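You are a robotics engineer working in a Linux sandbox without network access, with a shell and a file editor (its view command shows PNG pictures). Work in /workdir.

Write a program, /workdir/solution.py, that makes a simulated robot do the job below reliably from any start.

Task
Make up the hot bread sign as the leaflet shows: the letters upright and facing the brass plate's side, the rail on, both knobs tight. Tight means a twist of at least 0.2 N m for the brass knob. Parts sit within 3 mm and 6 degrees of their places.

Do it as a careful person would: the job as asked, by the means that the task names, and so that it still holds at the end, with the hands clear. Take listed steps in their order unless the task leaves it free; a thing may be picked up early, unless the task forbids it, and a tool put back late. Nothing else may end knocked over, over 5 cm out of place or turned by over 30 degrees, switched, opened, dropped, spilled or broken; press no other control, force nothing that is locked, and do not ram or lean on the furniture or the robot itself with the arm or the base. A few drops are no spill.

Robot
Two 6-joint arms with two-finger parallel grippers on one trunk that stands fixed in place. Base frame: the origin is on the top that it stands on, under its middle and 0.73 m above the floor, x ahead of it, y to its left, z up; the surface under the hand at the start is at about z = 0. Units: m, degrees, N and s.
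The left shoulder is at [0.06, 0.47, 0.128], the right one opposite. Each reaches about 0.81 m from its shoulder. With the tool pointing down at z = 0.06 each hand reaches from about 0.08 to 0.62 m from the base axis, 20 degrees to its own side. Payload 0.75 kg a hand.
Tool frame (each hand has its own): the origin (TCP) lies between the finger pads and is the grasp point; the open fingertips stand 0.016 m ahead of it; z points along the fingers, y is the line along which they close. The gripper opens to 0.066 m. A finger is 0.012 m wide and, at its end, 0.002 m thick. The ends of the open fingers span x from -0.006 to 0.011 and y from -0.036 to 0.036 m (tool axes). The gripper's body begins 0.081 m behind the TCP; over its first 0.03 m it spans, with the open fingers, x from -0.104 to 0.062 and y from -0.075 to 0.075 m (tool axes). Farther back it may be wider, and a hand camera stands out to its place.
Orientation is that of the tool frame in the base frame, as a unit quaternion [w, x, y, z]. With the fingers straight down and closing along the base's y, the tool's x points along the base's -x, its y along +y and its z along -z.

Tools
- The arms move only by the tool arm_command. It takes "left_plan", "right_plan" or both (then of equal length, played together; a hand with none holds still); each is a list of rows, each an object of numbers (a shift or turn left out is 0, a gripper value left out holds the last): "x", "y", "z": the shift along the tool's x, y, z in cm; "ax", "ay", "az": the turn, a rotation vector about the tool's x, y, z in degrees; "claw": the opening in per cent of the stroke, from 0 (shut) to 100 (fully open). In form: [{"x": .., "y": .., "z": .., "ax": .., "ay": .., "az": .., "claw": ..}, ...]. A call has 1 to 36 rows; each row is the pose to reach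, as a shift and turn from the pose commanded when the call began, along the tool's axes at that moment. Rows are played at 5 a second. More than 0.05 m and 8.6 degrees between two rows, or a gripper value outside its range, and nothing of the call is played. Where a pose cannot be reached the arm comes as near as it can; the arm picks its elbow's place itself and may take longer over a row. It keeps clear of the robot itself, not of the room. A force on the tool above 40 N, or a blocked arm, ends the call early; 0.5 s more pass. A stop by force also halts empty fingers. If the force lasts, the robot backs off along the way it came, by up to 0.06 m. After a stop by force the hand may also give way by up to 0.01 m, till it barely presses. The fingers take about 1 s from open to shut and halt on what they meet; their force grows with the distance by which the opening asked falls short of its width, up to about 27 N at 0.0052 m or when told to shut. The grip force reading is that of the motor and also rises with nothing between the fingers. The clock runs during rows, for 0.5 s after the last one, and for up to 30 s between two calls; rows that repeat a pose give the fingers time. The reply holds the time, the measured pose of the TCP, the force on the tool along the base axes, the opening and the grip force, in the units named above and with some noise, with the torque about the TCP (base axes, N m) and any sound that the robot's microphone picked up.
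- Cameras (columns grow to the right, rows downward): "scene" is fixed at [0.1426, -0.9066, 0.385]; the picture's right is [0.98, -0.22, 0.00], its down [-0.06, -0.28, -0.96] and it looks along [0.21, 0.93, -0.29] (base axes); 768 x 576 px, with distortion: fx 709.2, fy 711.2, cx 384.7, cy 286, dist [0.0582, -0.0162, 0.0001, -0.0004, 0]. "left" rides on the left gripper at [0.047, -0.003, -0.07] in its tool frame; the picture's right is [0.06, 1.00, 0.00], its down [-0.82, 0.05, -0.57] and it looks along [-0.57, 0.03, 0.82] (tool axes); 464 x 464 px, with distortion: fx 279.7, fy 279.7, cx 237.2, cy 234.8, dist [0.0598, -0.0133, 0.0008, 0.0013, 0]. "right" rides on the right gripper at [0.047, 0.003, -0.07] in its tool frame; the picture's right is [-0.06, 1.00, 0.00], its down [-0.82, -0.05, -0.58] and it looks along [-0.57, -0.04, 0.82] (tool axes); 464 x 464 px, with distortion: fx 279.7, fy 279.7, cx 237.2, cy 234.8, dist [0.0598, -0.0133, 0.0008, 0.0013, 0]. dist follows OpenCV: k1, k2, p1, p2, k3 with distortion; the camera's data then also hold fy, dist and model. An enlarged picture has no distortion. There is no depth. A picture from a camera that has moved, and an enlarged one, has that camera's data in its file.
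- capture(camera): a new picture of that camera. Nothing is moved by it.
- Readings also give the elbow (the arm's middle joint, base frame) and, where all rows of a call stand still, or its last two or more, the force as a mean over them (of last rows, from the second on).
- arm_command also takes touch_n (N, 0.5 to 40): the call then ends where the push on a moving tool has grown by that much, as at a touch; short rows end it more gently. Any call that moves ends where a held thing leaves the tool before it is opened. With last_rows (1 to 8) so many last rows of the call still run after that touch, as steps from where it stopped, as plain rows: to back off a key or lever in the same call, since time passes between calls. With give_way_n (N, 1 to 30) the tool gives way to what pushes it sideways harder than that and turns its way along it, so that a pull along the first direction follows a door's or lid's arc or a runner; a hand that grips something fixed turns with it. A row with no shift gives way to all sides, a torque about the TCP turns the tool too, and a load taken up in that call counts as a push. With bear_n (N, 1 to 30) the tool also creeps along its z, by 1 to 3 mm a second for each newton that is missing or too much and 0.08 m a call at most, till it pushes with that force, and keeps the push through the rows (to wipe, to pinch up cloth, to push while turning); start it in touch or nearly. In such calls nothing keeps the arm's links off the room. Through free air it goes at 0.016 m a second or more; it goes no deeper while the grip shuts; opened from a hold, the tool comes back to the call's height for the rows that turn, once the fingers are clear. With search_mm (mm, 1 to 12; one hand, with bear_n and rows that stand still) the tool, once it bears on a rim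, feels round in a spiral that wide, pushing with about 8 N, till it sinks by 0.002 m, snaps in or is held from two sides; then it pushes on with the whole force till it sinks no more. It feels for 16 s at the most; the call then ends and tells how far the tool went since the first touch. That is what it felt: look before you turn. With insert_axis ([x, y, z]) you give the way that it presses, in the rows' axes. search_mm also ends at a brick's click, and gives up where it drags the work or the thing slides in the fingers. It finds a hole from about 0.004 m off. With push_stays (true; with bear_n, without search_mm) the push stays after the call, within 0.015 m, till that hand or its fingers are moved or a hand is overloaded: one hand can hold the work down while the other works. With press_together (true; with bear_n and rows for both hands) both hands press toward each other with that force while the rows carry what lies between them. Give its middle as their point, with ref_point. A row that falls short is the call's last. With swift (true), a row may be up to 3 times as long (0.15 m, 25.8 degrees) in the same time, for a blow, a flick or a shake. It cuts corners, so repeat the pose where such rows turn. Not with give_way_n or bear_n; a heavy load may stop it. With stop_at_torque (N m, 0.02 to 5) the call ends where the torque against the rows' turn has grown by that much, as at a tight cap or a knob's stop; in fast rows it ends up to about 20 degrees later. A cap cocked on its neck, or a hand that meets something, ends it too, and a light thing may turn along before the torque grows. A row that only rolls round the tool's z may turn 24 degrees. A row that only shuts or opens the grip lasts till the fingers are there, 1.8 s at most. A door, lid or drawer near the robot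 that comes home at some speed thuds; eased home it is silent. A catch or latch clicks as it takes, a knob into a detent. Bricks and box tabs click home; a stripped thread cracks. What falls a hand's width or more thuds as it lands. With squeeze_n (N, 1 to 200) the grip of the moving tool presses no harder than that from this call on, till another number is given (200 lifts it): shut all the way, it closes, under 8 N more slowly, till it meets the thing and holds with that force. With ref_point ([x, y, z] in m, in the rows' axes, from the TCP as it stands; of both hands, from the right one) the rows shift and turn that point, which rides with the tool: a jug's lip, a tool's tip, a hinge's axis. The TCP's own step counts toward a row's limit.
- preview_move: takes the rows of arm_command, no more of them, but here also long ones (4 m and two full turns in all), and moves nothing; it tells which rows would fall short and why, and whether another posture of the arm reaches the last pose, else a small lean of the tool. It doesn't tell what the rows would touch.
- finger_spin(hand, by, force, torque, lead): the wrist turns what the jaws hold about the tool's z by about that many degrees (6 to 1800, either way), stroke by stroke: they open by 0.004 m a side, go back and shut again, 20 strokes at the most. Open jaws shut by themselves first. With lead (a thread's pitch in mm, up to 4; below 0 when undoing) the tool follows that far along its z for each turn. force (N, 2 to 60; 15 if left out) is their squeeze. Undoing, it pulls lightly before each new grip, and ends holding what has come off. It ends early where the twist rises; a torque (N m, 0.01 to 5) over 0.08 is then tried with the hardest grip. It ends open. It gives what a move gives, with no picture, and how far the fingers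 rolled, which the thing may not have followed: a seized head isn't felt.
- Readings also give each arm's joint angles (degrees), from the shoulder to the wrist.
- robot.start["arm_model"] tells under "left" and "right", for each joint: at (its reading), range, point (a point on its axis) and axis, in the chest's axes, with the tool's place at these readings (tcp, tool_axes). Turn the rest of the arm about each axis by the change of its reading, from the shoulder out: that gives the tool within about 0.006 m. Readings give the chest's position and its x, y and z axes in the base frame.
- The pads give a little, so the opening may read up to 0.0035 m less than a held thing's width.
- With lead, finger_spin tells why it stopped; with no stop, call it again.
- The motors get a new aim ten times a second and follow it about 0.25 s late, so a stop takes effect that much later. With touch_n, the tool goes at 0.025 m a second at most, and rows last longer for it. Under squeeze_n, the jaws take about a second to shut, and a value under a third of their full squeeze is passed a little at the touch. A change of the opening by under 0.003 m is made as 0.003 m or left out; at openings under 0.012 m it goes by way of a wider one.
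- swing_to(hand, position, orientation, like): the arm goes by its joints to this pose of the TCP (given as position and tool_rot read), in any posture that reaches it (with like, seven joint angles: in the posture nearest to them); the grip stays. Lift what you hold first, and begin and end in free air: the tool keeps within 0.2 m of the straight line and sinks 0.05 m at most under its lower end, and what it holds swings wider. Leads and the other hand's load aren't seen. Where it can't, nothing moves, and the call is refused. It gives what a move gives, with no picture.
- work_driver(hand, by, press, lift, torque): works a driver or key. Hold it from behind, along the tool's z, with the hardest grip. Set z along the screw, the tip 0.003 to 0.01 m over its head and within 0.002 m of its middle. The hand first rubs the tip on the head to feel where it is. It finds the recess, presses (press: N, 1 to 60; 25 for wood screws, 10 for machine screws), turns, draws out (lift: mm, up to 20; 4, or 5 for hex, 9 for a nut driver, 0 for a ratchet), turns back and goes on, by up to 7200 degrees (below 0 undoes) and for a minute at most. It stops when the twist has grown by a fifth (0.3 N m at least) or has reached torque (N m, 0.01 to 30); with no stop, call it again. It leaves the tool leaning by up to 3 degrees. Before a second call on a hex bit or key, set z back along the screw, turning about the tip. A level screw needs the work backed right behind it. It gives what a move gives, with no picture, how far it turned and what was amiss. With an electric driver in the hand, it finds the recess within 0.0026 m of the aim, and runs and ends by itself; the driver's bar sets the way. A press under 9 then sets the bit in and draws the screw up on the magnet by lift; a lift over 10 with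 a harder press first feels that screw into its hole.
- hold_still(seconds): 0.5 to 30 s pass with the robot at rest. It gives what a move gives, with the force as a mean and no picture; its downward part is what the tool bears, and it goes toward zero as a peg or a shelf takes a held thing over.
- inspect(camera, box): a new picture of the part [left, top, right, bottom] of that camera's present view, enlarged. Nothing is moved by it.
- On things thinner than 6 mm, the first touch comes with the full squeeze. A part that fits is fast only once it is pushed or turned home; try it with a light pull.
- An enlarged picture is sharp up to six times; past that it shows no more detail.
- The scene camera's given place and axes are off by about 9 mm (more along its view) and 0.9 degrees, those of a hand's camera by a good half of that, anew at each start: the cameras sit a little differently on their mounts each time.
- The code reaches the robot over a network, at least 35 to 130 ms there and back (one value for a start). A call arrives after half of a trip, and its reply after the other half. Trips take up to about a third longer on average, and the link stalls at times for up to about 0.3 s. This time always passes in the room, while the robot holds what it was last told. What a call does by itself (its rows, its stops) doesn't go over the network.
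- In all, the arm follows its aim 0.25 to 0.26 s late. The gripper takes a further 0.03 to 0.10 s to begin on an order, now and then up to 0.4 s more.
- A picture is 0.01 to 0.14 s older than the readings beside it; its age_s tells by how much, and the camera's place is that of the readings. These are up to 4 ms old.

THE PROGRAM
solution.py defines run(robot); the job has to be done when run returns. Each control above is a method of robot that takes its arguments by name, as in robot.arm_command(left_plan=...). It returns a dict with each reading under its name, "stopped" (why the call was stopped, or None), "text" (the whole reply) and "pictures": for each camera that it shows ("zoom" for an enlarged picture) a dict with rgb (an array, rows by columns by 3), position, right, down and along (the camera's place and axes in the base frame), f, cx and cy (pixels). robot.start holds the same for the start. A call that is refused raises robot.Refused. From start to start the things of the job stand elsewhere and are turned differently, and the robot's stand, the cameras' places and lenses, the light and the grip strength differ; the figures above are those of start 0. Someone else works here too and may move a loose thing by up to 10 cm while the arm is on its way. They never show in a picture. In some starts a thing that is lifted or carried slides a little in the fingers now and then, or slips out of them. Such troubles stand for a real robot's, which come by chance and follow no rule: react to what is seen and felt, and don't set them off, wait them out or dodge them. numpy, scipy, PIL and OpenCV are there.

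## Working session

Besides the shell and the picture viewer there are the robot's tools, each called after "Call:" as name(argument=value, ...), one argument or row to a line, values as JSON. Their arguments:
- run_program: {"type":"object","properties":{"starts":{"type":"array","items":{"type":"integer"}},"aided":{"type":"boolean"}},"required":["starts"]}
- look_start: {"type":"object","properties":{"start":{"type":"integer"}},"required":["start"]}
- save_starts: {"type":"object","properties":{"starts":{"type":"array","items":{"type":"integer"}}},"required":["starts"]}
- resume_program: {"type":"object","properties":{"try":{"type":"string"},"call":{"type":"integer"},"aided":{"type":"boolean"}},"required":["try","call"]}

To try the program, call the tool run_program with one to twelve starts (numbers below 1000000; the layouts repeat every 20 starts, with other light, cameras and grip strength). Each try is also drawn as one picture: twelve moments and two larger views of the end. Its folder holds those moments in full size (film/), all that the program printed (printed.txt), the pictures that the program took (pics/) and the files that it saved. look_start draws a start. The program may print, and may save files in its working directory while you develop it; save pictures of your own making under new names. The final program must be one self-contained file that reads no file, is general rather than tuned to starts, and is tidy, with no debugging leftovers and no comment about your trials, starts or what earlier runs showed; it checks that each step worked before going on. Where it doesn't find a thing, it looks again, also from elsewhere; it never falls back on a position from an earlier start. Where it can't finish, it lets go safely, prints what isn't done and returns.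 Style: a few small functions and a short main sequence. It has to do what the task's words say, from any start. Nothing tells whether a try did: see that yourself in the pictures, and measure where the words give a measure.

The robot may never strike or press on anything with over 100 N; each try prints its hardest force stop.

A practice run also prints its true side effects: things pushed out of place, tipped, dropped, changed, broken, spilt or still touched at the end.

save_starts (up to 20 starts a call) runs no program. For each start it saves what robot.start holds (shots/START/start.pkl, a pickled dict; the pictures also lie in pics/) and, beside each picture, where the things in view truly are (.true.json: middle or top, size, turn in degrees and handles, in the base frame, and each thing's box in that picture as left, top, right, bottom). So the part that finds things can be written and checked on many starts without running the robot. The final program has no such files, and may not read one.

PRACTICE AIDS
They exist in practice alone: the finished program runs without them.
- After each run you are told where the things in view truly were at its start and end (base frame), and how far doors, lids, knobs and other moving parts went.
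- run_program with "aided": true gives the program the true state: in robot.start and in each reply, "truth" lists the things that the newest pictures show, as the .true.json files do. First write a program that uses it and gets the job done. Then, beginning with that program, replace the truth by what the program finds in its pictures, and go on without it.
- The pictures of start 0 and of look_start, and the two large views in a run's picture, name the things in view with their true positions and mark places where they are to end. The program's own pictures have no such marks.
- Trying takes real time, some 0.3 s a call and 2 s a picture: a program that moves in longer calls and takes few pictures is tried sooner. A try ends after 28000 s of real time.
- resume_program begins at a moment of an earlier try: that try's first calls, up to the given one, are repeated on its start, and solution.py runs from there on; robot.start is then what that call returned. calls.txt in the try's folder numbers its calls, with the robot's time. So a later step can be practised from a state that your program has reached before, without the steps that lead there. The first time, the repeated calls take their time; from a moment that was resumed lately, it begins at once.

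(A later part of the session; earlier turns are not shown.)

```bash
cd /workdir && cat src/p2_shapes.py
```

```text
# ---------------------------------------------------------------- shapes (sizes in mm)

# Two ways in which the colour may change outward across an edge, each as weights of red, green and blue.
WOOD, HOLE = (-0.2, 0.6, 0.6, -2.0, 1.5, 0.7), (-1.8, 1.3, 0.9, 1.0, -0.3, -1.0)
IVORY, BRASS = (-0.3, 0.5, 0.8, 0.3, -0.5, -0.8), (-0.2, -0.9, 1.1) * 2
DARK, PAPER = (0.5, 0.3, 0.2) * 2, (-0.5, -0.5, -0.3) * 2
POINT, TANGENT, OUTWARD, FACE_A, FACE_B = (slice(k, k + 3) for k in range(0, 15, 3))
TONE = slice(15, 21)


def edge(a, b, outward, faces, tone, step):
    """Samples along an edge. It shows where just one of its two faces looks toward the camera."""
    a, b = np.array(a, float), np.array(b, float)
    count = max(1, round(norm(b - a) / step))
    points = a + np.outer((np.arange(count) + 0.7) / (count + 0.4), b - a)
    return np.c_[points * MM, np.tile([*(b - a) / norm(b - a), *outward, *faces[0], *faces[1], *tone], (count, 1))]


def mark(corners, normal, tone, step=3):
    """A closed outline on a face."""
    corners, out = np.array(corners, float), []
    for a, b in zip(corners, np.roll(corners, 1, 0)):
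        outward = np.cross(b - a, normal) / norm(b - a)
        outward *= np.sign(outward @ (a - corners.mean(0)))
        out.append(edge(a, b, outward, (normal, (0, 0, 0)), tone, step))
    return np.vstack(out)


def box(x, y, z):
    return list(product(x, y, z))


def oblong(x, y, z, half_x, half_y):
    return [(x + i * half_x, y + j * half_y, z) for i, j in ((-1, -1), (1, -1), (1, 1), (-1, 1))]


def rings(x, *profile, count=24):
    return [(x + r * np.cos(a), r * np.sin(a), z) for r, z in profile for a in np.arange(count) * 2 * np.pi / count]


class Shape:
    """Convex solids, each given as (corners, tone), and marks on them."""

    def __init__(self, solids, marks=(), step=5):
        self.solids, edges = [], list(marks)
        for corners, tone in solids:
            hull = ConvexHull(corners)
            normals = hull.equations[:, :3]
            self.solids.append(np.unique(hull.equations.round(5), axis=0) * (1, 1, 1, MM))
            for i, k in product(range(len(normals)), range(3)):
                j = hull.neighbors[i, k]
                if i < j and normals[i] @ normals[j] < 0.999:
                    ends = hull.points[np.delete(hull.simplices[i], k)]
                    edges.append(edge(*ends, normals[i] + normals[j], normals[[i, j]], tone, step))
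        self.edges = np.vstack(edges)
        points = self.edges[:, POINT]
        self.points = points[np.unique((points / 0.008).round(), axis=0, return_index=True)[1]]
        self.middle, self.size = (points.min(0) + points.max(0)) / 2, np.ptp(points, axis=0)

    def gaps(self, points):
        """About how far each point is from the shape, up to 0.05 m."""
        out = np.full(points.shape[:-1], 0.05)
        near = (np.abs(points - self.middle) < self.size / 2 + 0.05).all(-1)
        for planes in self.solids if near.any() else ():
            out[near] = np.minimum(out[near], (points[near] @ planes[:, :3].T + planes[:, 3]).max(1))
        return out

    def lying(self, *turns):
        """For each turn, the pose in which the shape lies on the table with its middle over the origin."""
        return [pose((*-apply(T, self.middle)[:2], -apply(T, self.edges[:, POINT])[:, 2].min())) @ T for T in turns]

    def hides(self, points, eye):
        hidden = np.zeros(len(points), bool)
        for planes in self.solids:
            start, end = (p @ planes[:, :3].T + planes[:, 3] + 0.2 * MM for p in (points, eye))
            crossing = start / (start - end + 1e-12)
            hidden |= np.where(end < start, crossing, 0).max(1) < np.where(end < start, 1, crossing).min(1)
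        return hidden


# Each part has x along its length, its front toward -y and its underside at z = 0.
WORD = "PÃOQUENTE"
SLOT_X = [36 * (k - 4) + (11 if k > 2 else -11) for k in range(9)]
RACK_SEATS = [(x, y, z) for y, z in ((-30, 6), (30, 26)) for x in (-46, 0, 46)]
POST_X, BASE_TOP, SLOT_FLOOR, POST_SHOULDER, POST_TIP = 192, 28, 16, 69.5, 96.5

BASE = Shape([(box((-212, 212), (-38, 38), (1.4, BASE_TOP)), WOOD)]
             + [(rings(s * POST_X, (7, BASE_TOP), (7, POST_SHOULDER)), BRASS) for s in (-1, 1)]
             + [(rings(s * POST_X, (2.95, POST_SHOULDER), (2.95, 95.3), (1.9, POST_TIP), count=12), BRASS)
                for s in (-1, 1)],
             [mark(oblong(x, 0, BASE_TOP, 16.3, 4.3), (0, 0, 1), DARK) for x in SLOT_X])
RACK = Shape([(box((-74, 74), (-60, 0), (0, 16)), WOOD), (box((-74, 74), (0, 60), (0, 36)), WOOD)])
RACK.edges = RACK.edges[np.abs(RACK.edges[:, 1]) > MM]
TILE = Shape([(box((-16, 16), (-2.8, 2.8), (1.2, 56.8)) + box((-14.8, 14.8), (-4, 4), (1.2, 56.8))
               + box((-14.8, 14.8), (-2.8, 2.8), (0, 58)), IVORY)], step=2.2)
RAIL = Shape([(box((-208, 208), (-13, 13), (0, 16)), WOOD)],
             [mark(rings(s * POST_X, (3.6, 8 + 8 * up), count=16), (0, 0, up), HOLE)
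              for s, up in product((-1, 1), repeat=2)], step=4)
REST = Shape([(box((-130, 130), (-35, 35), (0, 6)), WOOD)]
             + [(box((110 * s, 124 * s), (-35, 35), (5, 18)), WOOD) for s in (-1, 1)])
KNOB = Shape([(rings(0, (8, 0), (8, 9)), BRASS),
              (rings(0, (12.6, 8), (12.6, 19.7), (8, 23.8), (4.5, 25.3), (1, 25.8)), BRASS)], step=1.7)
SHEET = turn(x=60.5)
LEAFLET = Shape([([*apply(SHEET, oblong(0, 151, 0, 210, 151)), (-200, 150, 0), (200, 150, 0)], PAPER)],
                [mark(apply(SHEET, oblong(101 * k - 151.5, y, 0, 48.5, 64)), SHEET[:3, 2], PAPER, step=12)
                 for k, y in product(range(4), (74, 206))], step=12)
FIXTURES = Shape([(rings(0, (50, 0), (50, 45), (34, 105), count=12), DARK),
                  (rings(0, (22, 90), count=8) + rings(-130, (22, 500), count=8), DARK)]
                 + [(np.add(rings(60, (r, 0), (r, z), count=12), (0, y, 0)), DARK)
                    for y in (-470, 470) for r, z in ((104, 14), (60, 170))], step=15)
PALM = np.array(box((-104, 62), (-75, 75), (-200, -81))) * MM


def finger_edges(width):
    out = []
    for s in (-1, 1):
        near, far, root, tip, back = ((x, s * (width / MM / 2 + y), z) for x, y, z in (
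            (8.68, -0.16, 16), (-1.24, -0.16, 16), (-20.08, 5.11, -35), (8.9, 1.21, 16), (15.91, 17.34, -20)))
        for a, b, outward, step in ((near, far, (0, -s, 0), 1.2), (far, root, (0, -s, 0), 2.5), (tip, back, (1, 0, 0), 2)):
            out.append(edge(a, b, outward, np.zeros((2, 3)), DARK, step))
    return np.vstack(out)


def finger_corners(width, s):
    corners = np.array([(9, 0, 16), (-1.5, 0, 16), (9, 1.5, 16), (16.5, 18, -21), (16, 3.5, -21), (21, 22, -30),
                        (21, 4.5, -30), (-22, 5.5, -40), (-22, 25, -40), (21, 25, -50), (21, 6, -50)]) * MM
    return (corners + (0, width / 2, 0)) * (1, s, 1)


@lru_cache(maxsize=None)
def hand_shape(width):
    fingers = [(finger_corners(width, s) / MM, DARK) for s in (-1, 1)]
    return Shape(fingers + [(PALM / MM, DARK), (box((30, 66), (-23, 23), (-90, -58)), DARK)], step=8)


# ---------------------------------------------------------------- pictures

# The share of the edge samples in view that lie on an edge, their count, the correction and how sure it is.
Fit = namedtuple("Fit", "share count x information")
NO_FIT = Fit(0.0, 0, np.zeros(6), np.zeros((6, 6)))


def evidence(fit):
    return (fit.share - 0.3) * fit.count


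class View:
    """One picture of a hand camera."""

    def __init__(self, picture):
        self.rgb = picture["rgb"].astype(np.float32)
        self.focal = np.array([picture["f"], picture.get("fy", picture["f"])])
        self.centre = np.array([picture["cx"], picture["cy"]])
        self.dist = picture.get("dist", np.zeros(5))
        axes = np.array([picture["right"], picture["down"], picture["along"]]).T
        self.reading = pose(picture["position"], Rotation.from_matrix(axes).as_matrix())
        self.clear = np.ones(self.rgb.shape[:2], np.uint8)

    def project(self, T, points):
        P = apply(T, points)
        x, y = (P[:, :2] / np.maximum(P[:, 2:], 1e-4)).T
        r = np.minimum(x * x + y * y, 2.0)
        k1, k2, p1, p2, k3 = self.dist
        g = 1 + r * (k1 + r * (k2 + r * k3)) + 2 * (p1 * y.clip(-2, 2) + p2 * x.clip(-2, 2))
        return (np.c_[x * g + p2 * r, y * g + p1 * r] * self.focal + self.centre).clip(-9000, 9000)

    def blank(self, image, T, corners):
        """Zeroes the pixels that a convex body covers, with a margin."""
        ahead = corners[apply(T, corners)[:, 2] > 0.005]
        if len(ahead):
            outline = cv2.convexHull(self.project(T, ahead).astype(np.int32))
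            cv2.fillConvexPoly(image, outline, 0)
            cv2.polylines(image, [outline], True, 0, 6)

    def shows(self, pixels):
        last = np.array(self.clear.shape[::-1]) - 1
        u, v = pixels.clip(0, last).round().astype(int).T
        return (pixels > 3).all(1) & (pixels < last - 3).all(1) & (self.clear[v, u] > 0)

    def colours(self, pixels):
        return cv2.remap(self.rgb, pixels.astype(np.float32), None, cv2.INTER_LINEAR, borderMode=cv2.BORDER_REPLICATE)

    def tints(self):
        """Hue and saturation of each pixel, with the marble top as white."""
        logs = np.log(cv2.GaussianBlur(self.rgb, (0, 0), 1) + 6)
        near = logs[:len(logs) // 3].reshape(-1, 3)
        red, green, blue = np.moveaxis(logs - np.median(near[near[:, 1] >= np.median(near[:, 1])], 0), 2, 0)
        return deg(np.arctan2(green - blue, red - green)), np.hypot(green - blue, red - green) + 1e-6

    def match(self, T, edges, reach):
        """For each edge sample: the best edge pixel across it, the direction across, and how clear it is."""
        pixels = self.project(T, edges[:, POINT])
        along, out = (self.project(T, edges[:, POINT] + 1e-4 * edges[:, k]) - pixels for k in (TANGENT, OUTWARD))
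        along /= norm(along, axis=1, keepdims=True) + 1e-12
        across = along[:, ::-1] * (-1, 1)
        across[(across * out).sum(1) < 0] *= -1
        steps = np.arange(-reach - 2, reach + 2.1, 0.5)
        line = pixels[:, None] + steps[:, None] * across[:, None]
        rgb = sum(self.colours(line + k * along[:, None]) for k in (-1, 0, 1)) / 3
        v = rgb @ edges[:, TONE].reshape(-1, 2, 3).transpose(0, 2, 1)
        rise = (v[:, 3:-1] + v[:, 4:] - v[:, 1:-3] - v[:, :-4]).max(2) / 3
        before, at, after = rise[:, :-2], rise[:, 1:-1], rise[:, 2:]
        strength = np.minimum(at / (rgb[:, 3:-3].mean(2) + 12), 0.25) * ((at >= before) & (at > after))
        best = np.arange(len(edges)), (strength * np.exp(-0.5 * (steps[3:-3] / reach) ** 2)).argmax(1)
        fine = 0.25 * (after - before)[best] / np.maximum((2 * at - before - after)[best], 1e-6)
        offset = steps[3:-3][best[1]] + fine.clip(-0.5, 0.5)
        return pixels + offset[:, None] * across, across, ((strength[best] - 0.02) / 0.06).clip(0, 1)

    def fit(self, edges, prior, cov, x, reaches):
        """Pulls the pose twist(x) @ prior onto the picture."""
        stiffness = inv(cov)
        for reach in reaches:
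            seen = edges[self.shows(self.project(twist(x) @ prior, edges[:, POINT]))]
            if len(seen) < 10:
                return NO_FIT
            hits, across, clarity = self.match(twist(x) @ prior, seen, reach)

            def gaps(y):
                return ((self.project(twist(y) @ prior, seen[:, POINT]) - hits) * across).sum(1)

            r, step = gaps(x), np.zeros(6)
            J = np.array([(gaps(x + d) - r) / 1e-5 for d in np.eye(6) * 1e-5]).T
            for softness in (1, 0.5, 0.3, 0.25):
                weight = 0.5 * clarity / (1 + ((r + J @ step) / max(softness * reach, 1.0)) ** 2) ** 2
                information = (J.T * weight) @ J
                step = -np.linalg.solve(information + stiffness, J.T @ (weight * r) + stiffness @ x)
            x = x + step
        share = (clarity * (np.abs(r + J @ step) < 1.2)).mean() - 0.002 * x @ stiffness @ x
        return Fit(share, len(seen), x, information)

    def search(self, outline, prior, cov, scatter):
        """Fits an outline, a function of the pose, from as many guesses as their scatter calls for."""
        edges = outline(prior)
        pixels = self.project(prior, edges[:, POINT])
        seen = self.shows(pixels)
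        if seen.sum() < 10:
            return NO_FIT
        guesses = np.random.default_rng(0).normal(size=(40, 6)) @ np.linalg.cholesky(scatter).T
        guesses[0] = 0
        blur = np.mean([norm(self.project(twist(x) @ prior, edges[seen, POINT]) - pixels[seen], axis=1)
                        for x in guesses[1:9]])
        thinned = edges[::1 + seen.sum() // 200]
        best = max((self.fit(thinned, prior, cov, x, (10, 6, 3) if blur > 3 else (5, 3))
                    for x in guesses[:1 + int(blur**2 / 4)]), key=evidence)
        for reach in (32, 20, 12) if blur > 6 else ():
            best = max(best, self.fit(thinned, prior, cov, best.x, (reach, reach, 10, 6, 3)), key=evidence)
        return self.fit(outline(twist(best.x) @ prior), prior, cov, best.x, (4, 3, 2))
```

```bash
cd /workdir && cat src/p3_arm.py
```

```text
# ---------------------------------------------------------------- arms

STROKE = 0.066
STIFFNESS = np.array([43, 265, 227, 78, 37, 10.4])
PLAY = spread(0.5, 0.15)


class Arm:
    """One arm: where its tool truly is, and which aims take it to a wanted pose."""

    def __init__(self, side, belief):
        self.side, self.belief = side, belief
        self.offset, self.flex = Unknown(np.zeros(6)), Unknown(np.zeros(6))
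        self.play, self.mount, self.grip = (Unknown(np.eye(4)) for _ in range(3))
        belief.loosen(self.offset, np.diag(rad([1.3, 1.0, 1.3, 2.5, 2.5, 3.5]) ** 2))
        belief.loosen(self.flex, np.diag(rad([0.01, 0.08, 0.2, 0.5, 0.5, 0.01]) ** 2))
        belief.loosen(self.play, PLAY)
        belief.loosen(self.mount, spread((3.5, 3.5, 7), 0.4))
        self.q = self.width = self.torque = self.aim = self.goal = self.lens = self.load = None
        self.knows_fingers = False
        self.drive, self.trim, self.push = np.zeros(6), np.zeros((2, 6)), np.zeros(3)

    def pose(self, q=None):
        q = self.q if q is None else q
        return forward(self.side, q + self.offset.value + self.flex.value * gravity(q)) @ self.play.value

    def tip(self):
        """The pose of the part that the hand holds or is about to take; without one, that of the tool."""
        return self.pose() @ self.grip.value

    def joints(self, T):
        """The readings at which the tip truly has this pose."""
        q = inverse(self.side, T @ inv(self.play.value @ self.grip.value), STRETCH) - self.offset.value
        return q - self.flex.value * gravity(q)

    def read(self, reply):
        w, x, y, z = reply[self.side + "_tool_rot"]
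        q = inverse(self.side, pose(reply[self.side + "_position"], Rotation.from_quat([x, y, z, w]).as_matrix()))
        if self.q is not None:
            self.belief.fade(self.play, np.exp(-norm(q - self.q) / 0.5), PLAY)
        self.q, self.width = q, reply[self.side + "_width"]
        self.torque = -forward(self.side, q)[:3, 2] @ reply[self.side + "_wrist_torque"]

    def lead(self, q):
        """How far the aim has to lie beyond q to make up for sag and for friction."""
        load = gravity(q)
        sag = rad([0, 0.17, 0.45, 0, 0, 0]) + rad([0, 0.195, 0, 0.5, 0.8, 0]) * load
        friction = rad([0.13, 0.58, 0.4, 0.14, 0.18, 0.22]) + rad([0, 0.1, 0, 0, 0, 0]) * np.abs(load)
        return friction * self.drive - sag + (self.trim * np.clip([self.drive, -self.drive], 0, 1)).sum(0)

    def aims(self, path, push=(0, 0, 0)):
        """Poses to command so that the joints follow this path while the fingertips come to push so hard (N)."""
        tips = [apply(forward(self.side, self.q + d), (0, 0, 0.04)) for d in np.eye(7, 6) * 1e-5]
        give = (np.array(tips[:6]) - tips[6]) / 1e-5 / STIFFNESS[:, None]
        self.drive, self.goal, out = np.zeros(6), self.q, []
        for q, force in zip(path, np.linspace(self.push, push, len(path) + 1)[1:]):
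            self.drive, self.goal, self.push = (self.drive + (q - self.goal) / rad(0.08)).clip(-1, 1), q, force
            out.append(forward(self.side, q + self.lead(q) + give @ force))
        return out

    def learn(self):
        """Corrects the lead by what the last move through free air fell short."""
        short = (self.goal - self.q).clip(-0.01, 0.01)
        self.trim += 0.5 * short * np.array([self.drive > 0.9, self.drive < -0.9])

    def way(self, T):
        """How far the tool has to go to bring the tip to T, with turns counted in."""
        D = inv(self.pose()) @ T @ inv(self.grip.value)
        return max(norm(D[:3, 3]), 0.2 * norm(rotvec(D)))

    def miss(self, T):
        """How many mm the part is off the pose T just beyond the fingertips, along the axes of T."""
        point = apply(inv(self.grip.value), (0, 0, 0.03))
        return (apply(inv(T) @ self.tip(), point) - point) / MM


def as_row(D):
    return dict(zip(("x", "y", "z", "ax", "ay", "az"), map(float, [*D[:3, 3] * 100, *deg(rotvec(D))])))


def row_length(D):
    """A move as a multiple of the longest row allowed."""
    only_rolls = np.allclose(D[:3, 2:], np.eye(4)[:3, 2:], atol=1e-9)
    return max(norm(D[:3, 3]) / 0.049, norm(rotvec(D)) / rad(23 if only_rolls else 8.4))


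def subdivided(steps):
    """Puts rows in between so that no hand's row is too long; each step holds one pose for each hand."""
    out = []
    for before, after in zip(steps, steps[1:]):
        count = int(max(row_length(inv(A) @ B) for A, B in zip(before, after))) + 1
        out += [[between(A, B, (k + 1) / count) for A, B in zip(before, after)] for k in range(count)]
    return out


class Rig:
    """Both arms and the calls that move them."""

    def __init__(self, robot, belief):
        self.robot = robot
        self.arms = [Arm(side, belief) for side in SIDE]
        self.call(lambda: robot.start)
        self.anchor(self.arms)

    def call(self, control, **arguments):
        try:
            reply = control(**arguments)
        except self.robot.Refused as refusal:
            raise Trouble(f"a call was refused: {refusal}") from None
        for arm in self.arms:
            arm.read(reply)
        return reply

    def anchor(self, arms):
        """Commands the present pose outright, since rows count from the commanded pose."""
        for arm in arms:
            arm.aim = arm.aims([arm.q])[0]
            x, y, z, w = Rotation.from_matrix(arm.aim[:3, :3]).as_quat().tolist()
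            a, s = deg(arm.q).tolist(), -SIDE[arm.side]
            self.call(self.robot.swing_to, hand=arm.side, position=arm.aim[:3, 3].tolist(), orientation=[w, x, y, z],
                      like=[s * a[0], a[1], 0, a[2] + 90, s * a[3], a[4], s * a[5]])

    def follow(self, paths, opening=None, push=None, **options):
        """Plays one joint path for each arm given. With push, even a nil one, the hands may be in touch."""
        count = max(map(len, paths.values()))
        aims = [[arm.aim] + arm.aims(path + path[-1:] * (count - len(path)), (0, 0, 0) if push is None else push)
                for arm, path in paths.items()]
        rows = subdivided(list(zip(*aims)))
        claw = {} if opening is None else {"claw": float(100 * opening / STROKE)}
        for k in range(0, len(rows), 36):
            for i, arm in enumerate(paths):
                options[arm.side + "_plan"] = [as_row(inv(arm.aim) @ row[i]) | claw for row in rows[k:k + 36]]
                arm.aim = rows[k:k + 36][-1][i]
            stopped = self.call(self.robot.arm_command, **options)["stopped"]
            if stopped:
                break
        if stopped or any(np.abs(arm.goal - arm.q).max() > rad(6) for arm in paths):
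            self.anchor(paths)
            raise Trouble(f"the arm fell short: {stopped}")
        for arm in paths if push is None else ():
            arm.learn()

    def glide(self, goals, step, **options):
        count = int(max(arm.way(T) for arm, T in goals.items()) / (step * MM)) + 1
        self.follow({arm: [arm.joints(between(arm.tip(), T, (k + 1) / count)) for k in range(count)]
                     for arm, T in goals.items()}, **options)

    def move(self, arms, T, step=20, **options):
        """Takes the tip of each arm straight to T, in rows of so many mm."""
        self.glide(dict.fromkeys(arms, T), step, **options)

    def lift(self, arms, mm, step=20, **options):
        self.glide({arm: shift(z=mm) @ arm.tip() for arm in arms}, step, **options)

    def back(self, arms, mm, T=None, **options):
        """Draws each hand back along its fingers, from where it is or from where its tip would be at T."""
        self.glide({arm: pose(-mm * MM * arm.pose()[:3, 2]) @ (arm.tip() if T is None else T) for arm in arms},
                   15, **options)

    def sweep(self, arm, T, **options):
        """Takes the tip to T by turning every joint about evenly, without a dip on the way."""
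        end = arm.joints(T)
        count = int(norm((end - arm.q) * (1.5, 1.3, 1, 1, 1, 1)) / rad(7)) + 2
        path = np.array([forward(arm.side, q) for q in np.linspace(arm.q, end, count)])
        path[:, 2, 3] = np.linspace(path[0, 2, 3], path[-1, 2, 3], count)
        self.follow({arm: [inverse(arm.side, P) for P in path[1:]]}, **options)

    def settle(self, arms, T, within, tries=5):
        """Moves until each tip is within so many mm of T."""
        for _ in range(tries):
            off = [arm for arm in arms if norm(arm.miss(T) / within) > 1 or arm.way(T) > 0.005]
            if off:
                self.move(off, T, step=8)

    def stay(self, arms, push=(0, 0, 0), **options):
        self.follow({arm: [arm.q] * 4 for arm in arms}, push=push, **options)

    def roll(self, arm, degrees):
        """Rolls the wrist alone."""
        rows = [{"az": float(a)} for a in np.linspace(0, degrees, int(abs(degrees) / 23.5) + 2)[1:]]
        arm.aim = arm.aim @ turn(z=degrees)
        stopped = self.call(self.robot.arm_command, **{arm.side + "_plan": rows})["stopped"]
        if stopped:
            self.anchor([arm])
            raise Trouble(f"the wrist was stopped: {stopped}")
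```

```bash
cd /workdir && cat src/p4_world.py
```

```text
# ---------------------------------------------------------------- the things on the table

def holds_of(grips):
    """One-handed holds. A hold gives, for each hand, the tool's pose in the part's frame."""
    return [{side: grip} for grip in grips for side in SIDE]


class Thing:
    """Something on the table (no holder), in another thing or in a hand.

    It is sought as a patch (length, width and height above the table) of its tint (hue, the hue's spread,
    saturation). Its rests are the poses in which it may lie there, give or take its slack. Its flips look the
    same but for a mark on one face; marked() rates a picture of that face, above 1 where the mark is there.
    """
    name, shape, slack, flips = "robot", FIXTURES, spread((30, 30, 0.2), (0.05, 0.05, 10)), ()

    def __init__(self):
        self.holder, self.place = None, Unknown(None)

    def pose(self):
        return self.holder.pose() @ self.place.value if self.holder else self.place.value

    def centre(self):
        return apply(self.pose(), self.shape.middle)

    def root(self):
        return self.holder if isinstance(self.holder, Thing) else self

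    def known(self):
        return self.root().place.value is not None


class Base(Thing):
    name, shape, tint, patch = "base", BASE, (30, 12, 0.32), (424, 80, 22)
    rests = flips = [turn(), turn(z=180)]
    face, face_size = shift(0, -38, 14.5), (170, 26)

    def marked(self, rgb):
        red, green, blue = np.log(rgb + 6).T
        yellow = 2 * green - red - blue
        return (np.median(yellow[70:-70, 14:-14]) - np.median(yellow[np.r_[:20, -20:0], 14:-14])) / 0.15


class Rack(Thing):
    name, shape, tint, patch = "letter rack", RACK, (54, 8, 0.39), (150, 122, 22)
    rests = RACK.lying(*(turn(z=yaw) for yaw in range(0, 360, 90)))


class Rest(Thing):
    name, shape, tint, patch = "rail rest", REST, (54, 8, 0.39), (260, 72, 6)
    rests = REST.lying(turn())


class Leaflet(Thing):
    name, shape, tint, patch = "leaflet", LEAFLET, (42, 20, 0.17), (290, 40, 141)
    rests, slack = [turn(z=yaw) @ shift(-50, -80) for yaw in (0, 180)], spread((30, 30, 2), (1, 1, 10))


class Part(Thing):
    """A thing that goes into the base, where it sinks by its depth once it is aimed within its aim (mm)."""
    headroom, tips = 60, [turn()]


class Tile(Part):
    name, shape, tint, patch = "tile", TILE, (72, 22, 0.09), (58, 32, 8)
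    rests = TILE.lying(turn())
    seating_holds = holds = holds_of(downward(0, 0, 50, yaw, tilt) @ shift(x=-3)
                                     for yaw in (0, 180) for tilt in (0, 12, 22))
    depth, aim = BASE_TOP - SLOT_FLOOR, 0.45
    face, face_size = shift(0, -4, 34), (32, 48)


class Rail(Part):
    name, shape, tint, patch = "rail", RAIL, (34, 12, 0.36), (416, 28, 20)
    rests = RAIL.lying(turn(), turn(x=90)) + [shift(z=18)]
    seating_holds = [{side: turn(z=yaw + 90 * SIDE[side]) @ downward(-x, 0, 18.5, 0) for side, x in zip(SIDE, xs)}
                     for yaw in (90, 270) for xs in product((152, 176, 194), repeat=2)]
    holds = seating_holds
    depth, aim, headroom = POST_TIP - POST_SHOULDER, 0.6, 120
    flips, face, face_size = [turn(), shift(z=16) @ turn(x=180)], turn(x=90), (100, 30)

    def marked(self, rgb):
        return 0


class Knob(Part):
    name, shape, tint, patch = "knob", KNOB, (74, 7, 0.6), (24, 24, 14)
    rests = KNOB.lying(turn())
    seating_holds = holds_of(downward(0, 0, 21, yaw) for yaw in range(0, 360, 30))
    holds = holds_of(downward(0, 0, 14, yaw, tilt) @ shift(z=-7) for yaw in range(0, 360, 30) for tilt in (0, 25))
    depth, aim = 5.5, 0.6


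PUSHED, SLIPPED = spread((8, 8, 0), (0, 0, 3)), spread((3, 0.7, 5), (2, 9, 2))


class World:
    """What is known about the things, and the looking that keeps it true."""

    def __init__(self, robot):
        self.belief = Belief()
        self.rig = Rig(robot, self.belief)
        self.base, self.rail, self.rest, self.leaflet = Base(), Rail(), Rest(), Leaflet()
        self.racks, self.knobs, self.tiles = [Rack(), Rack()], [Knob(), Knob()], [Tile() for _ in range(12)]
        self.things = [Thing(), self.base, self.rail, self.rest, self.leaflet, *self.racks, *self.knobs, *self.tiles]
        self.put(self.things[0], None, np.eye(4))
        for tile, (rack, seat) in zip(self.tiles, product(self.racks, RACK_SEATS)):
            self.put(tile, rack, shift(*seat))

    def poses(self, but=None):
        return {thing: thing.pose() for thing in self.things if thing.known() and thing is not but}

    def put(self, thing, holder, place, cov=None):
        """Notes a thing's place; without cov it counts as exact."""
        self.belief.fix(thing.place)
        thing.holder, thing.place = holder, Unknown(place)
        if cov is not None:
            self.doubt(thing, cov)

    def lose(self, thing):
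        self.put(thing, None, None)

    def doubt(self, thing, cov):
        """Allows for a move along the holder's axes; in a hand, turns are about the grasp point."""
        place = thing.place.value
        A = adjoint(inv(place) if isinstance(thing.holder, Arm) else pose(thing.shape.middle, place[:3, :3].T))
        self.belief.loosen(thing.place, A @ cov @ A.T)

    def look(self, arm, box=None):
        """A new picture, or an enlarged part of one; its camera() gives the best guess of where it was taken."""
        if box:
            view = View(self.rig.robot.inspect(camera=arm.side, box=box)["pictures"]["zoom"])
        else:
            view = View(self.rig.robot.capture(camera=arm.side)["pictures"][arm.side])
        if arm.lens is None:
            arm.lens = inv(forward(arm.side, arm.q)) @ view.reading
        q = arm.q = inverse(arm.side, view.reading @ inv(arm.lens))
        view.arm, view.camera = arm, lambda: arm.pose(q) @ arm.lens @ arm.mount.value
        if not arm.knows_fingers:
            fit, accept = self.measure(view, lambda: inv(arm.lens @ arm.mount.value), lambda T: finger_edges(arm.width))
            if fit.share > 0.7:
                accept()
                arm.knows_fingers = True
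        if arm.load:
            arm.load.holder, arm.load.place = arm, arm.grip
        for hand in self.rig.arms:
            for corners in [finger_corners(hand.width, s) for s in (-1, 1)] + [PALM] * (hand is not arm):
                view.blank(view.clear, inv(view.camera()) @ hand.pose(), corners)
        return view

    def outline(self, thing, T):
        """The edge samples of a thing and of what sits in it that a camera sees, in the thing's frame."""
        eye, out = inv(T)[:3, 3], []
        frames = {other: inv(thing.pose()) @ P for other, P in self.poses().items()}
        for part in (other for other in frames if thing in (other, other.holder)):
            E = part.shape.edges.copy()
            E[:, :15] = (E[:, :15].reshape(-1, 3) @ frames[part][:3, :3].T).reshape(-1, 15)
            E[:, POINT] += frames[part][:3, 3]
            a, b = (((eye - E[:, POINT]) * E[:, face]).sum(1) > 0 for face in (FACE_A, FACE_B))
            out.append(E[a != b])
        E = np.vstack(out)
        for other, frame in frames.items():
            E = E[~other.shape.hides(apply(inv(frame), E[:, POINT]), apply(inv(frame), eye))]
        return E

    def measure(self, view, model, outline, scatter=None):
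        """Fits the pose that model() foretells. Gives the fit and a function that takes it into the belief."""
        J, prior = self.belief.slope(model), model()
        cov = J @ self.belief.cov @ J.T + 1e-12 * np.eye(6)
        scatter = cov if scatter is None else adjoint(prior) @ scatter @ adjoint(prior).T
        fit = view.search(outline, prior, cov, scatter)
        return fit, lambda: self.belief.correct(model, J, twist(fit.x) @ prior, fit.information)

    def fit(self, view, thing, scatter=None):
        return self.measure(view, lambda: inv(view.camera()) @ thing.pose(), lambda T: self.outline(thing, T), scatter)

    def sees(self, view, thing, least=0.55):
        """Fits a thing in a fresh picture. Where it fits clearly better some way off, it has moved."""
        fit, accept = self.fit(view, thing)
        if 0 < fit.share < 0.85:
            undo = self.belief.checkpoint()
            self.doubt(thing, SLIPPED if isinstance(thing.holder, Arm) else PUSHED)
            wide, accept_wide = self.fit(view, thing)
            if wide.share > max(fit.share, least) + 0.1 and evidence(wide) > evidence(fit):
                fit, accept = wide, accept_wide
            else:
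                undo()
        if fit.share >= least:
            accept()
        return fit.share >= least
```

```bash
cd /workdir && cat src/p5_plan.py && cat src/p6_find.py
```

```text
# ---------------------------------------------------------------- planning

LIMITS = rad([(-115, -85, -88, -150, -95, -165), (115, 66, 80, 150, 120, 165)])
CARRY_HEIGHT = 0.195


def excess(value, easy, most):
    """A cost that is nil up to the easy value, one at the most that will do and endless beyond."""
    part = np.maximum((value - easy) / (most - easy), 0)
    return np.where(part > 1, np.inf, part**2)


def span(part, hold):
    """The part's width between the fingers."""
    across = next(iter(hold.values()))[:3, 1]
    return round(float(np.ptp(part.shape.edges[:, POINT] @ across)), 3)


def opening_for(part, hold):
    return span(part, hold) + 0.018


def clearance(shape, T, obstacles):
    gaps = [0.05]
    for other, place in obstacles.items():
        D = inv(place) @ T
        if norm(apply(D, shape.middle) - other.shape.middle) < (norm(shape.size) + norm(other.shape.size)) / 2:
            gaps += [other.shape.gaps(apply(D, shape.points)).min(), shape.gaps(apply(inv(D), other.shape.points)).min()]
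    return min(gaps)


def strain(side, T, obstacles, opening=STROKE, headroom=0):
    """How awkward a tool pose is; endless where it is out of reach or too near something."""
    cost = excess(max(norm(wrist(side, shift(z=z) @ T)) for z in (0, headroom)), 0.53, 0.598)
    cost += excess(apply(T, PALM)[:, 2].min(), 0.03, 0.008) + 6 * (1 + T[2, 2])
    if cost < np.inf:
        cost += excess(inverse(side, T), 0.6 * LIMITS, LIMITS).sum()
    if cost < np.inf:
        cost += excess(clearance(hand_shape(opening), T, obstacles), 0.02, 0.0015)
    return float(cost)


def effort(part, hold, T, obstacles):
    """The strain of holding a part at T."""
    opening = opening_for(part, hold)
    return sum(strain(side, T @ grip, obstacles, opening, part.headroom) for side, grip in hold.items())


def free_spots(part, obstacles):
    """Poses on the table between the arms where the part may be put down, each with a cost."""
    spots = []
    places = np.array(list(product(range(90, 440, 15), range(-150, 151, 15), [0]))) * MM
    far = np.max([norm(places - shoulder(side), axis=1) for side in SIDE], axis=0)
    for yaw, rest in product(range(0, 360, 30), part.rests[:1]):
        T = turn(z=yaw) @ rest
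        points = places[:, None] + apply(T, part.shape.points[::3])
        room = np.min([other.shape.gaps(apply(inv(P), points)).min(1) for other, P in obstacles.items()], axis=0)
        costs = excess(room, 0.04, 0.008) + 2 * far
        for _ in range(6):
            k = costs.argmin()
            spots.append((costs[k], pose(places[k]) @ T))
            costs[norm(places - places[k], axis=1) < 0.04] = np.inf
    return spots


def cheapest(options, extra):
    """Of options that begin with a cost, the best one once extra(option) is added to that; None if none will do."""
    best, least = None, np.inf
    for option in sorted(options, key=lambda option: option[0]):
        cost = option[0] + extra(option) if option[0] < least else np.inf
        if cost < least:
            best, least = (cost, *option[1:]), cost
    return best


def ways_to(part, holds, goals, obstacles):
    """For each hold that gets the part to one of the goals: the cost, the hold and the best goal."""
    found = [(hold, cheapest(goals, lambda goal: effort(part, hold, goal[1], obstacles))) for hold in holds]
    return [(goal[0], hold, goal[1]) for hold, goal in found if goal]


def route(world, part, seats):
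    """How to hold the part and where to take it next: to one of the seats, or else to a stop on the way there."""
    obstacles, start = world.poses(but=part), part.pose()
    ways = ways_to(part, part.seating_holds, [(0, T) for T in seats], obstacles)
    for stops in range(3):
        way = cheapest(ways, lambda way: effort(part, way[1], start, obstacles))
        if way:
            return way[1], way[2], stops
        onward = [(cost, T, cheapest(ways, lambda way: effort(part, way[1], T, obstacles)))
                  for cost, T in free_spots(part, obstacles) if cost < np.inf]
        ways = ways_to(part, part.holds, [(cost + way[0], T) for cost, T, way in onward if way], obstacles)
    raise Trouble(f"the {part.name} cannot be gripped where it lies")


# ---------------------------------------------------------------- getting about

def raised(arm, T):
    """The tip pose T, lifted as far as it takes to pass over everything and drawn in to stay within reach."""
    tool = T @ inv(arm.grip.value)
    tool[2, 3] = max(tool[2, 3], CARRY_HEIGHT)
    return forward(arm.side, inverse(arm.side, tool, 0.585)) @ arm.grip.value


def fly(rig, arm, T, **options):
    if arm.way(raised(arm, arm.tip())) > 0.02:
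        rig.move([arm], raised(arm, arm.tip()), step=25)
    rig.sweep(arm, raised(arm, T), **options)


def park(rig, but=()):
    for arm in rig.arms:
        T = downward(260, 490 * SIDE[arm.side], 300, 0) @ arm.grip.value
        if arm not in but and arm.way(T) > 0.05:
            fly(rig, arm, T)


def gaze(world, point, yaws, arms=None, height=400, slants=(6, 16, 26, 36, 44), off_axis=16, cost=lambda eye: 0):
    """Takes a picture of a point, looking toward one of the yaws at one of the slants; None if no hand can."""
    obstacles, options = {thing: T for thing, T in world.poses().items() if not isinstance(thing.holder, Arm)}, []
    for arm, yaw, slant in product(arms or world.rig.arms, yaws, slants):
        eye = pose((*point[:2], height * MM)) @ turn(z=yaw) @ shift(x=(point[2] / MM - height) * np.tan(rad(slant)))
        T = eye @ downward(0, 0, 0, 0, slant - off_axis) @ shift(-47, 0, 70)
        options.append((cost(eye[:3, 3]) + arm.way(T @ arm.grip.value), arm, T))
    best = cheapest(options, lambda option: strain(option[1].side, option[2], obstacles))
    if best is None:
        return None
    _, arm, T = best
    park(world.rig, but=[arm])
    fly(world.rig, arm, T @ arm.grip.value, opening=None if arm.load else STROKE)
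    return world.look(arm)


# ---------------------------------------------------------------- finding things

CELL = 4
TABLE = np.stack(np.meshgrid(np.arange(-100, 760, CELL), np.arange(-720, 720, CELL), 0, indexing="ij"), -1)[:, :, 0] * MM
LOOKOUTS = [(260, 60, 0), (260, 400, 0), (480, 380, 0), (480, 80, -15), (60, 230, -75), (330, 60, -90),
            (380, 520, -75), (450, 250, -75), (200, 330, 60), (150, 0, -30)]
ANY_YAW = range(0, 360, 30)


def patch_filter(length, width, yaw):
    """Weights that reward a patch of this size and fine its colour round about."""
    reach = int(np.hypot(length, width) / 2 / CELL) + 6
    x, y = np.mgrid[-reach:reach + 1, -reach:reach + 1] * CELL
    c, s = np.cos(rad(yaw)), np.sin(rad(yaw))
    outside = np.maximum(np.abs(c * x + s * y) - length / 2, np.abs(c * y - s * x) - width / 2)
    inner, ring = outside < 0, (outside > 6) & (outside < 18)
    return (inner / inner.sum() - 0.7 * ring / ring.sum()).astype(np.float32)


def sightings(world, view, thing):
    """The few places where a picture most clearly shows a patch of the thing's size and tint."""
    (length, width, height), (hue, hue_spread, saturation) = thing.patch, thing.tint
    hues, saturations = view.tints()
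    likeness = np.exp(-0.5 * ((hues - hue) / hue_spread) ** 2 - 2 * np.log(saturations / saturation) ** 2)
    into_camera = inv(view.camera())
    for other, T in world.poses().items():
        if isinstance(other, (type(thing), Leaflet)):
            view.blank(likeness, into_camera @ T, other.shape.points)
    pixels = view.project(into_camera @ shift(z=height), TABLE.reshape(-1, 3)).reshape(*TABLE.shape[:2], 2)
    top = cv2.remap((likeness - 0.15) * view.clear, pixels.astype(np.float32), None, cv2.INTER_LINEAR)
    yaws = np.linspace(0, 180, length // 7, endpoint=False)
    scores = np.array([cv2.filter2D(top, -1, patch_filter(length, width, yaw), borderType=cv2.BORDER_CONSTANT)
                       for yaw in yaws])
    best, side = scores.max(0), length // CELL // 2 * 2 + 1
    peaks = np.argwhere((best > 0.2) & (best == cv2.dilate(best, np.ones((min(side, 21),) * 2))))
    return [pose(TABLE[i, j]) @ turn(z=yaws[scores[:, i, j].argmax()])
            for i, j in sorted(peaks, key=lambda peak: -best[tuple(peak)])[:3]]


def lay(world, thing, T, views):
    """Puts a thing near T and fits it in each of the pictures in turn."""
    world.put(thing, None, T, spread((30, 30, 0.2), (0.05, 0.05, 10)))
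    fits, scatter = [], spread((5, 5, 0.01), (0.01, 0.01, 4))
    for view in views:
        fit, accept = world.fit(view, thing, None if fits else scatter)
        accept()
        fits.append(fit)
    return fits


def recognise(world, thing, place, views):
    """Tries each way in which the thing may lie at a place, and keeps the best if every picture bears it out."""
    undo, trials = world.belief.checkpoint(), []
    for rest in thing.rests:
        trials.append((lay(world, thing, place @ rest, views), place @ rest))
        undo()
    fits, T = max(trials, key=lambda trial: sum(map(evidence, trial[0])))
    world.lose(thing)
    whole = views[0].shows(views[0].project(inv(views[0].camera()) @ T, thing.shape.points)).mean() > 0.7
    good = whole and all(fit.share > least and fit.count > 30 for fit, least in zip(fits, (0.65, 0.55)))
    if good and len(views) > 1:
        lay(world, thing, T, views)
    return good


def spot(world, view, thing):
    """Seeks a thing in a picture. It counts as found once a second picture, taken from elsewhere, agrees."""
    for place in sightings(world, view, thing):
        if recognise(world, thing, place, [view]):
            second = gaze(world, apply(place, (0, 0, thing.patch[2] * MM)), ANY_YAW,
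                          cost=lambda eye: excess(norm(eye - view.camera()[:3, 3]), 0.18, 0.12))
            if second and recognise(world, thing, place, [view, second]):
                return


def find(world, things, first=()):
    """Looks over the table from one lookout after another until all of the things are found."""
    lookouts = [(point, ANY_YAW, None) for point in first]
    for batch, arm in product((LOOKOUTS[:4], LOOKOUTS[4:]), world.rig.arms):
        s = SIDE[arm.side]
        lookouts += [((x * MM, s * y * MM, 0), [s * yaw + d for d in (-20, 0, 20)], [arm]) for x, y, yaw in batch]
    for lookout in lookouts:
        missing = [thing for thing in things if not thing.known()]
        view = gaze(world, *lookout) if missing else None
        for thing in missing if view else ():
            spot(world, view, thing)


def calibrate(world, arm):
    """Looks at the base from three sides, which shows up the errors of the arm's readings."""
    s = SIDE[arm.side]
    for offset, yaw, height in ((0.05, 0, 340), (0.1, -90, 280), (0.12, -165, 280)):
        view = gaze(world, world.base.centre() + (0, s * offset, 0), [s * yaw + d for d in (-15, 0, 15)], [arm], height)
        if view:
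            world.sees(view, world.base)


def close_up(world, thing, face, width):
    """An enlarged picture of a face, which looks toward its -y; None if it cannot be seen."""
    normal, middle = -face[:3, 1], apply(face, (0, -0.002, 0))

    def cost(eye):
        hidden = any(other.shape.hides(apply(inv(T), [middle]), apply(inv(T), eye)) for other, T in world.poses().items())
        return np.inf if hidden else 2 * excess(normal @ (eye - middle) / norm(eye - middle), 0.75, 0.35)

    yaws = [heading(face) + side + d for side in (90, 270) for d in (-40, -20, 0, 20, 40)]
    view = gaze(world, middle, yaws, height=280, slants=(30, 38, 46), off_axis=33, cost=cost)
    if view is None or not world.sees(view, thing):
        return None
    into_camera = inv(view.camera())
    half = 0.6 * width * MM * view.focal[0] / apply(into_camera, middle)[2]
    centre = view.project(into_camera, [middle])[0].clip(half, min(view.clear.shape) - half)
    return world.look(view.arm, [int(value) for value in (*centre - half, *centre + half)])


def squared_up(view, face, size):
    """A face as if seen from the front, at two pixels a mm."""
    z, x = np.mgrid[size[1]:-size[1]:-1, -size[0]:size[0]] * 0.5 * MM
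    pixels = view.project(inv(view.camera()) @ face, np.c_[x.ravel(), np.zeros(x.size), z.ravel()])
    return view.colours(pixels.reshape(*x.shape, 2))


def orient(world, thing):
    """Settles which way round a thing lies. Where no face in sight has the mark, a hidden one has."""
    ratings = []
    for flip in thing.flips:
        view = close_up(world, thing, thing.pose() @ flip @ thing.face, thing.face_size[0])
        ratings.append(thing.marked(squared_up(view, thing.pose() @ flip @ thing.face, thing.face_size)) if view else 1)
    if max(ratings) < 1:
        raise Trouble(f"cannot tell which way round the {thing.name} lies")
    world.put(thing, None, thing.pose() @ thing.flips[np.argmax(ratings)], spread((1, 1, 0.2), (0.05, 0.05, 0.3)))


def read_letters(world):
    for rack in world.racks:
        view = close_up(world, rack, rack.pose() @ shift(0, 0, 52), 150)
        for tile in world.tiles:
            if tile.holder is rack and view:
                squared_up(view, tile.pose() @ tile.face, tile.face_size)
```

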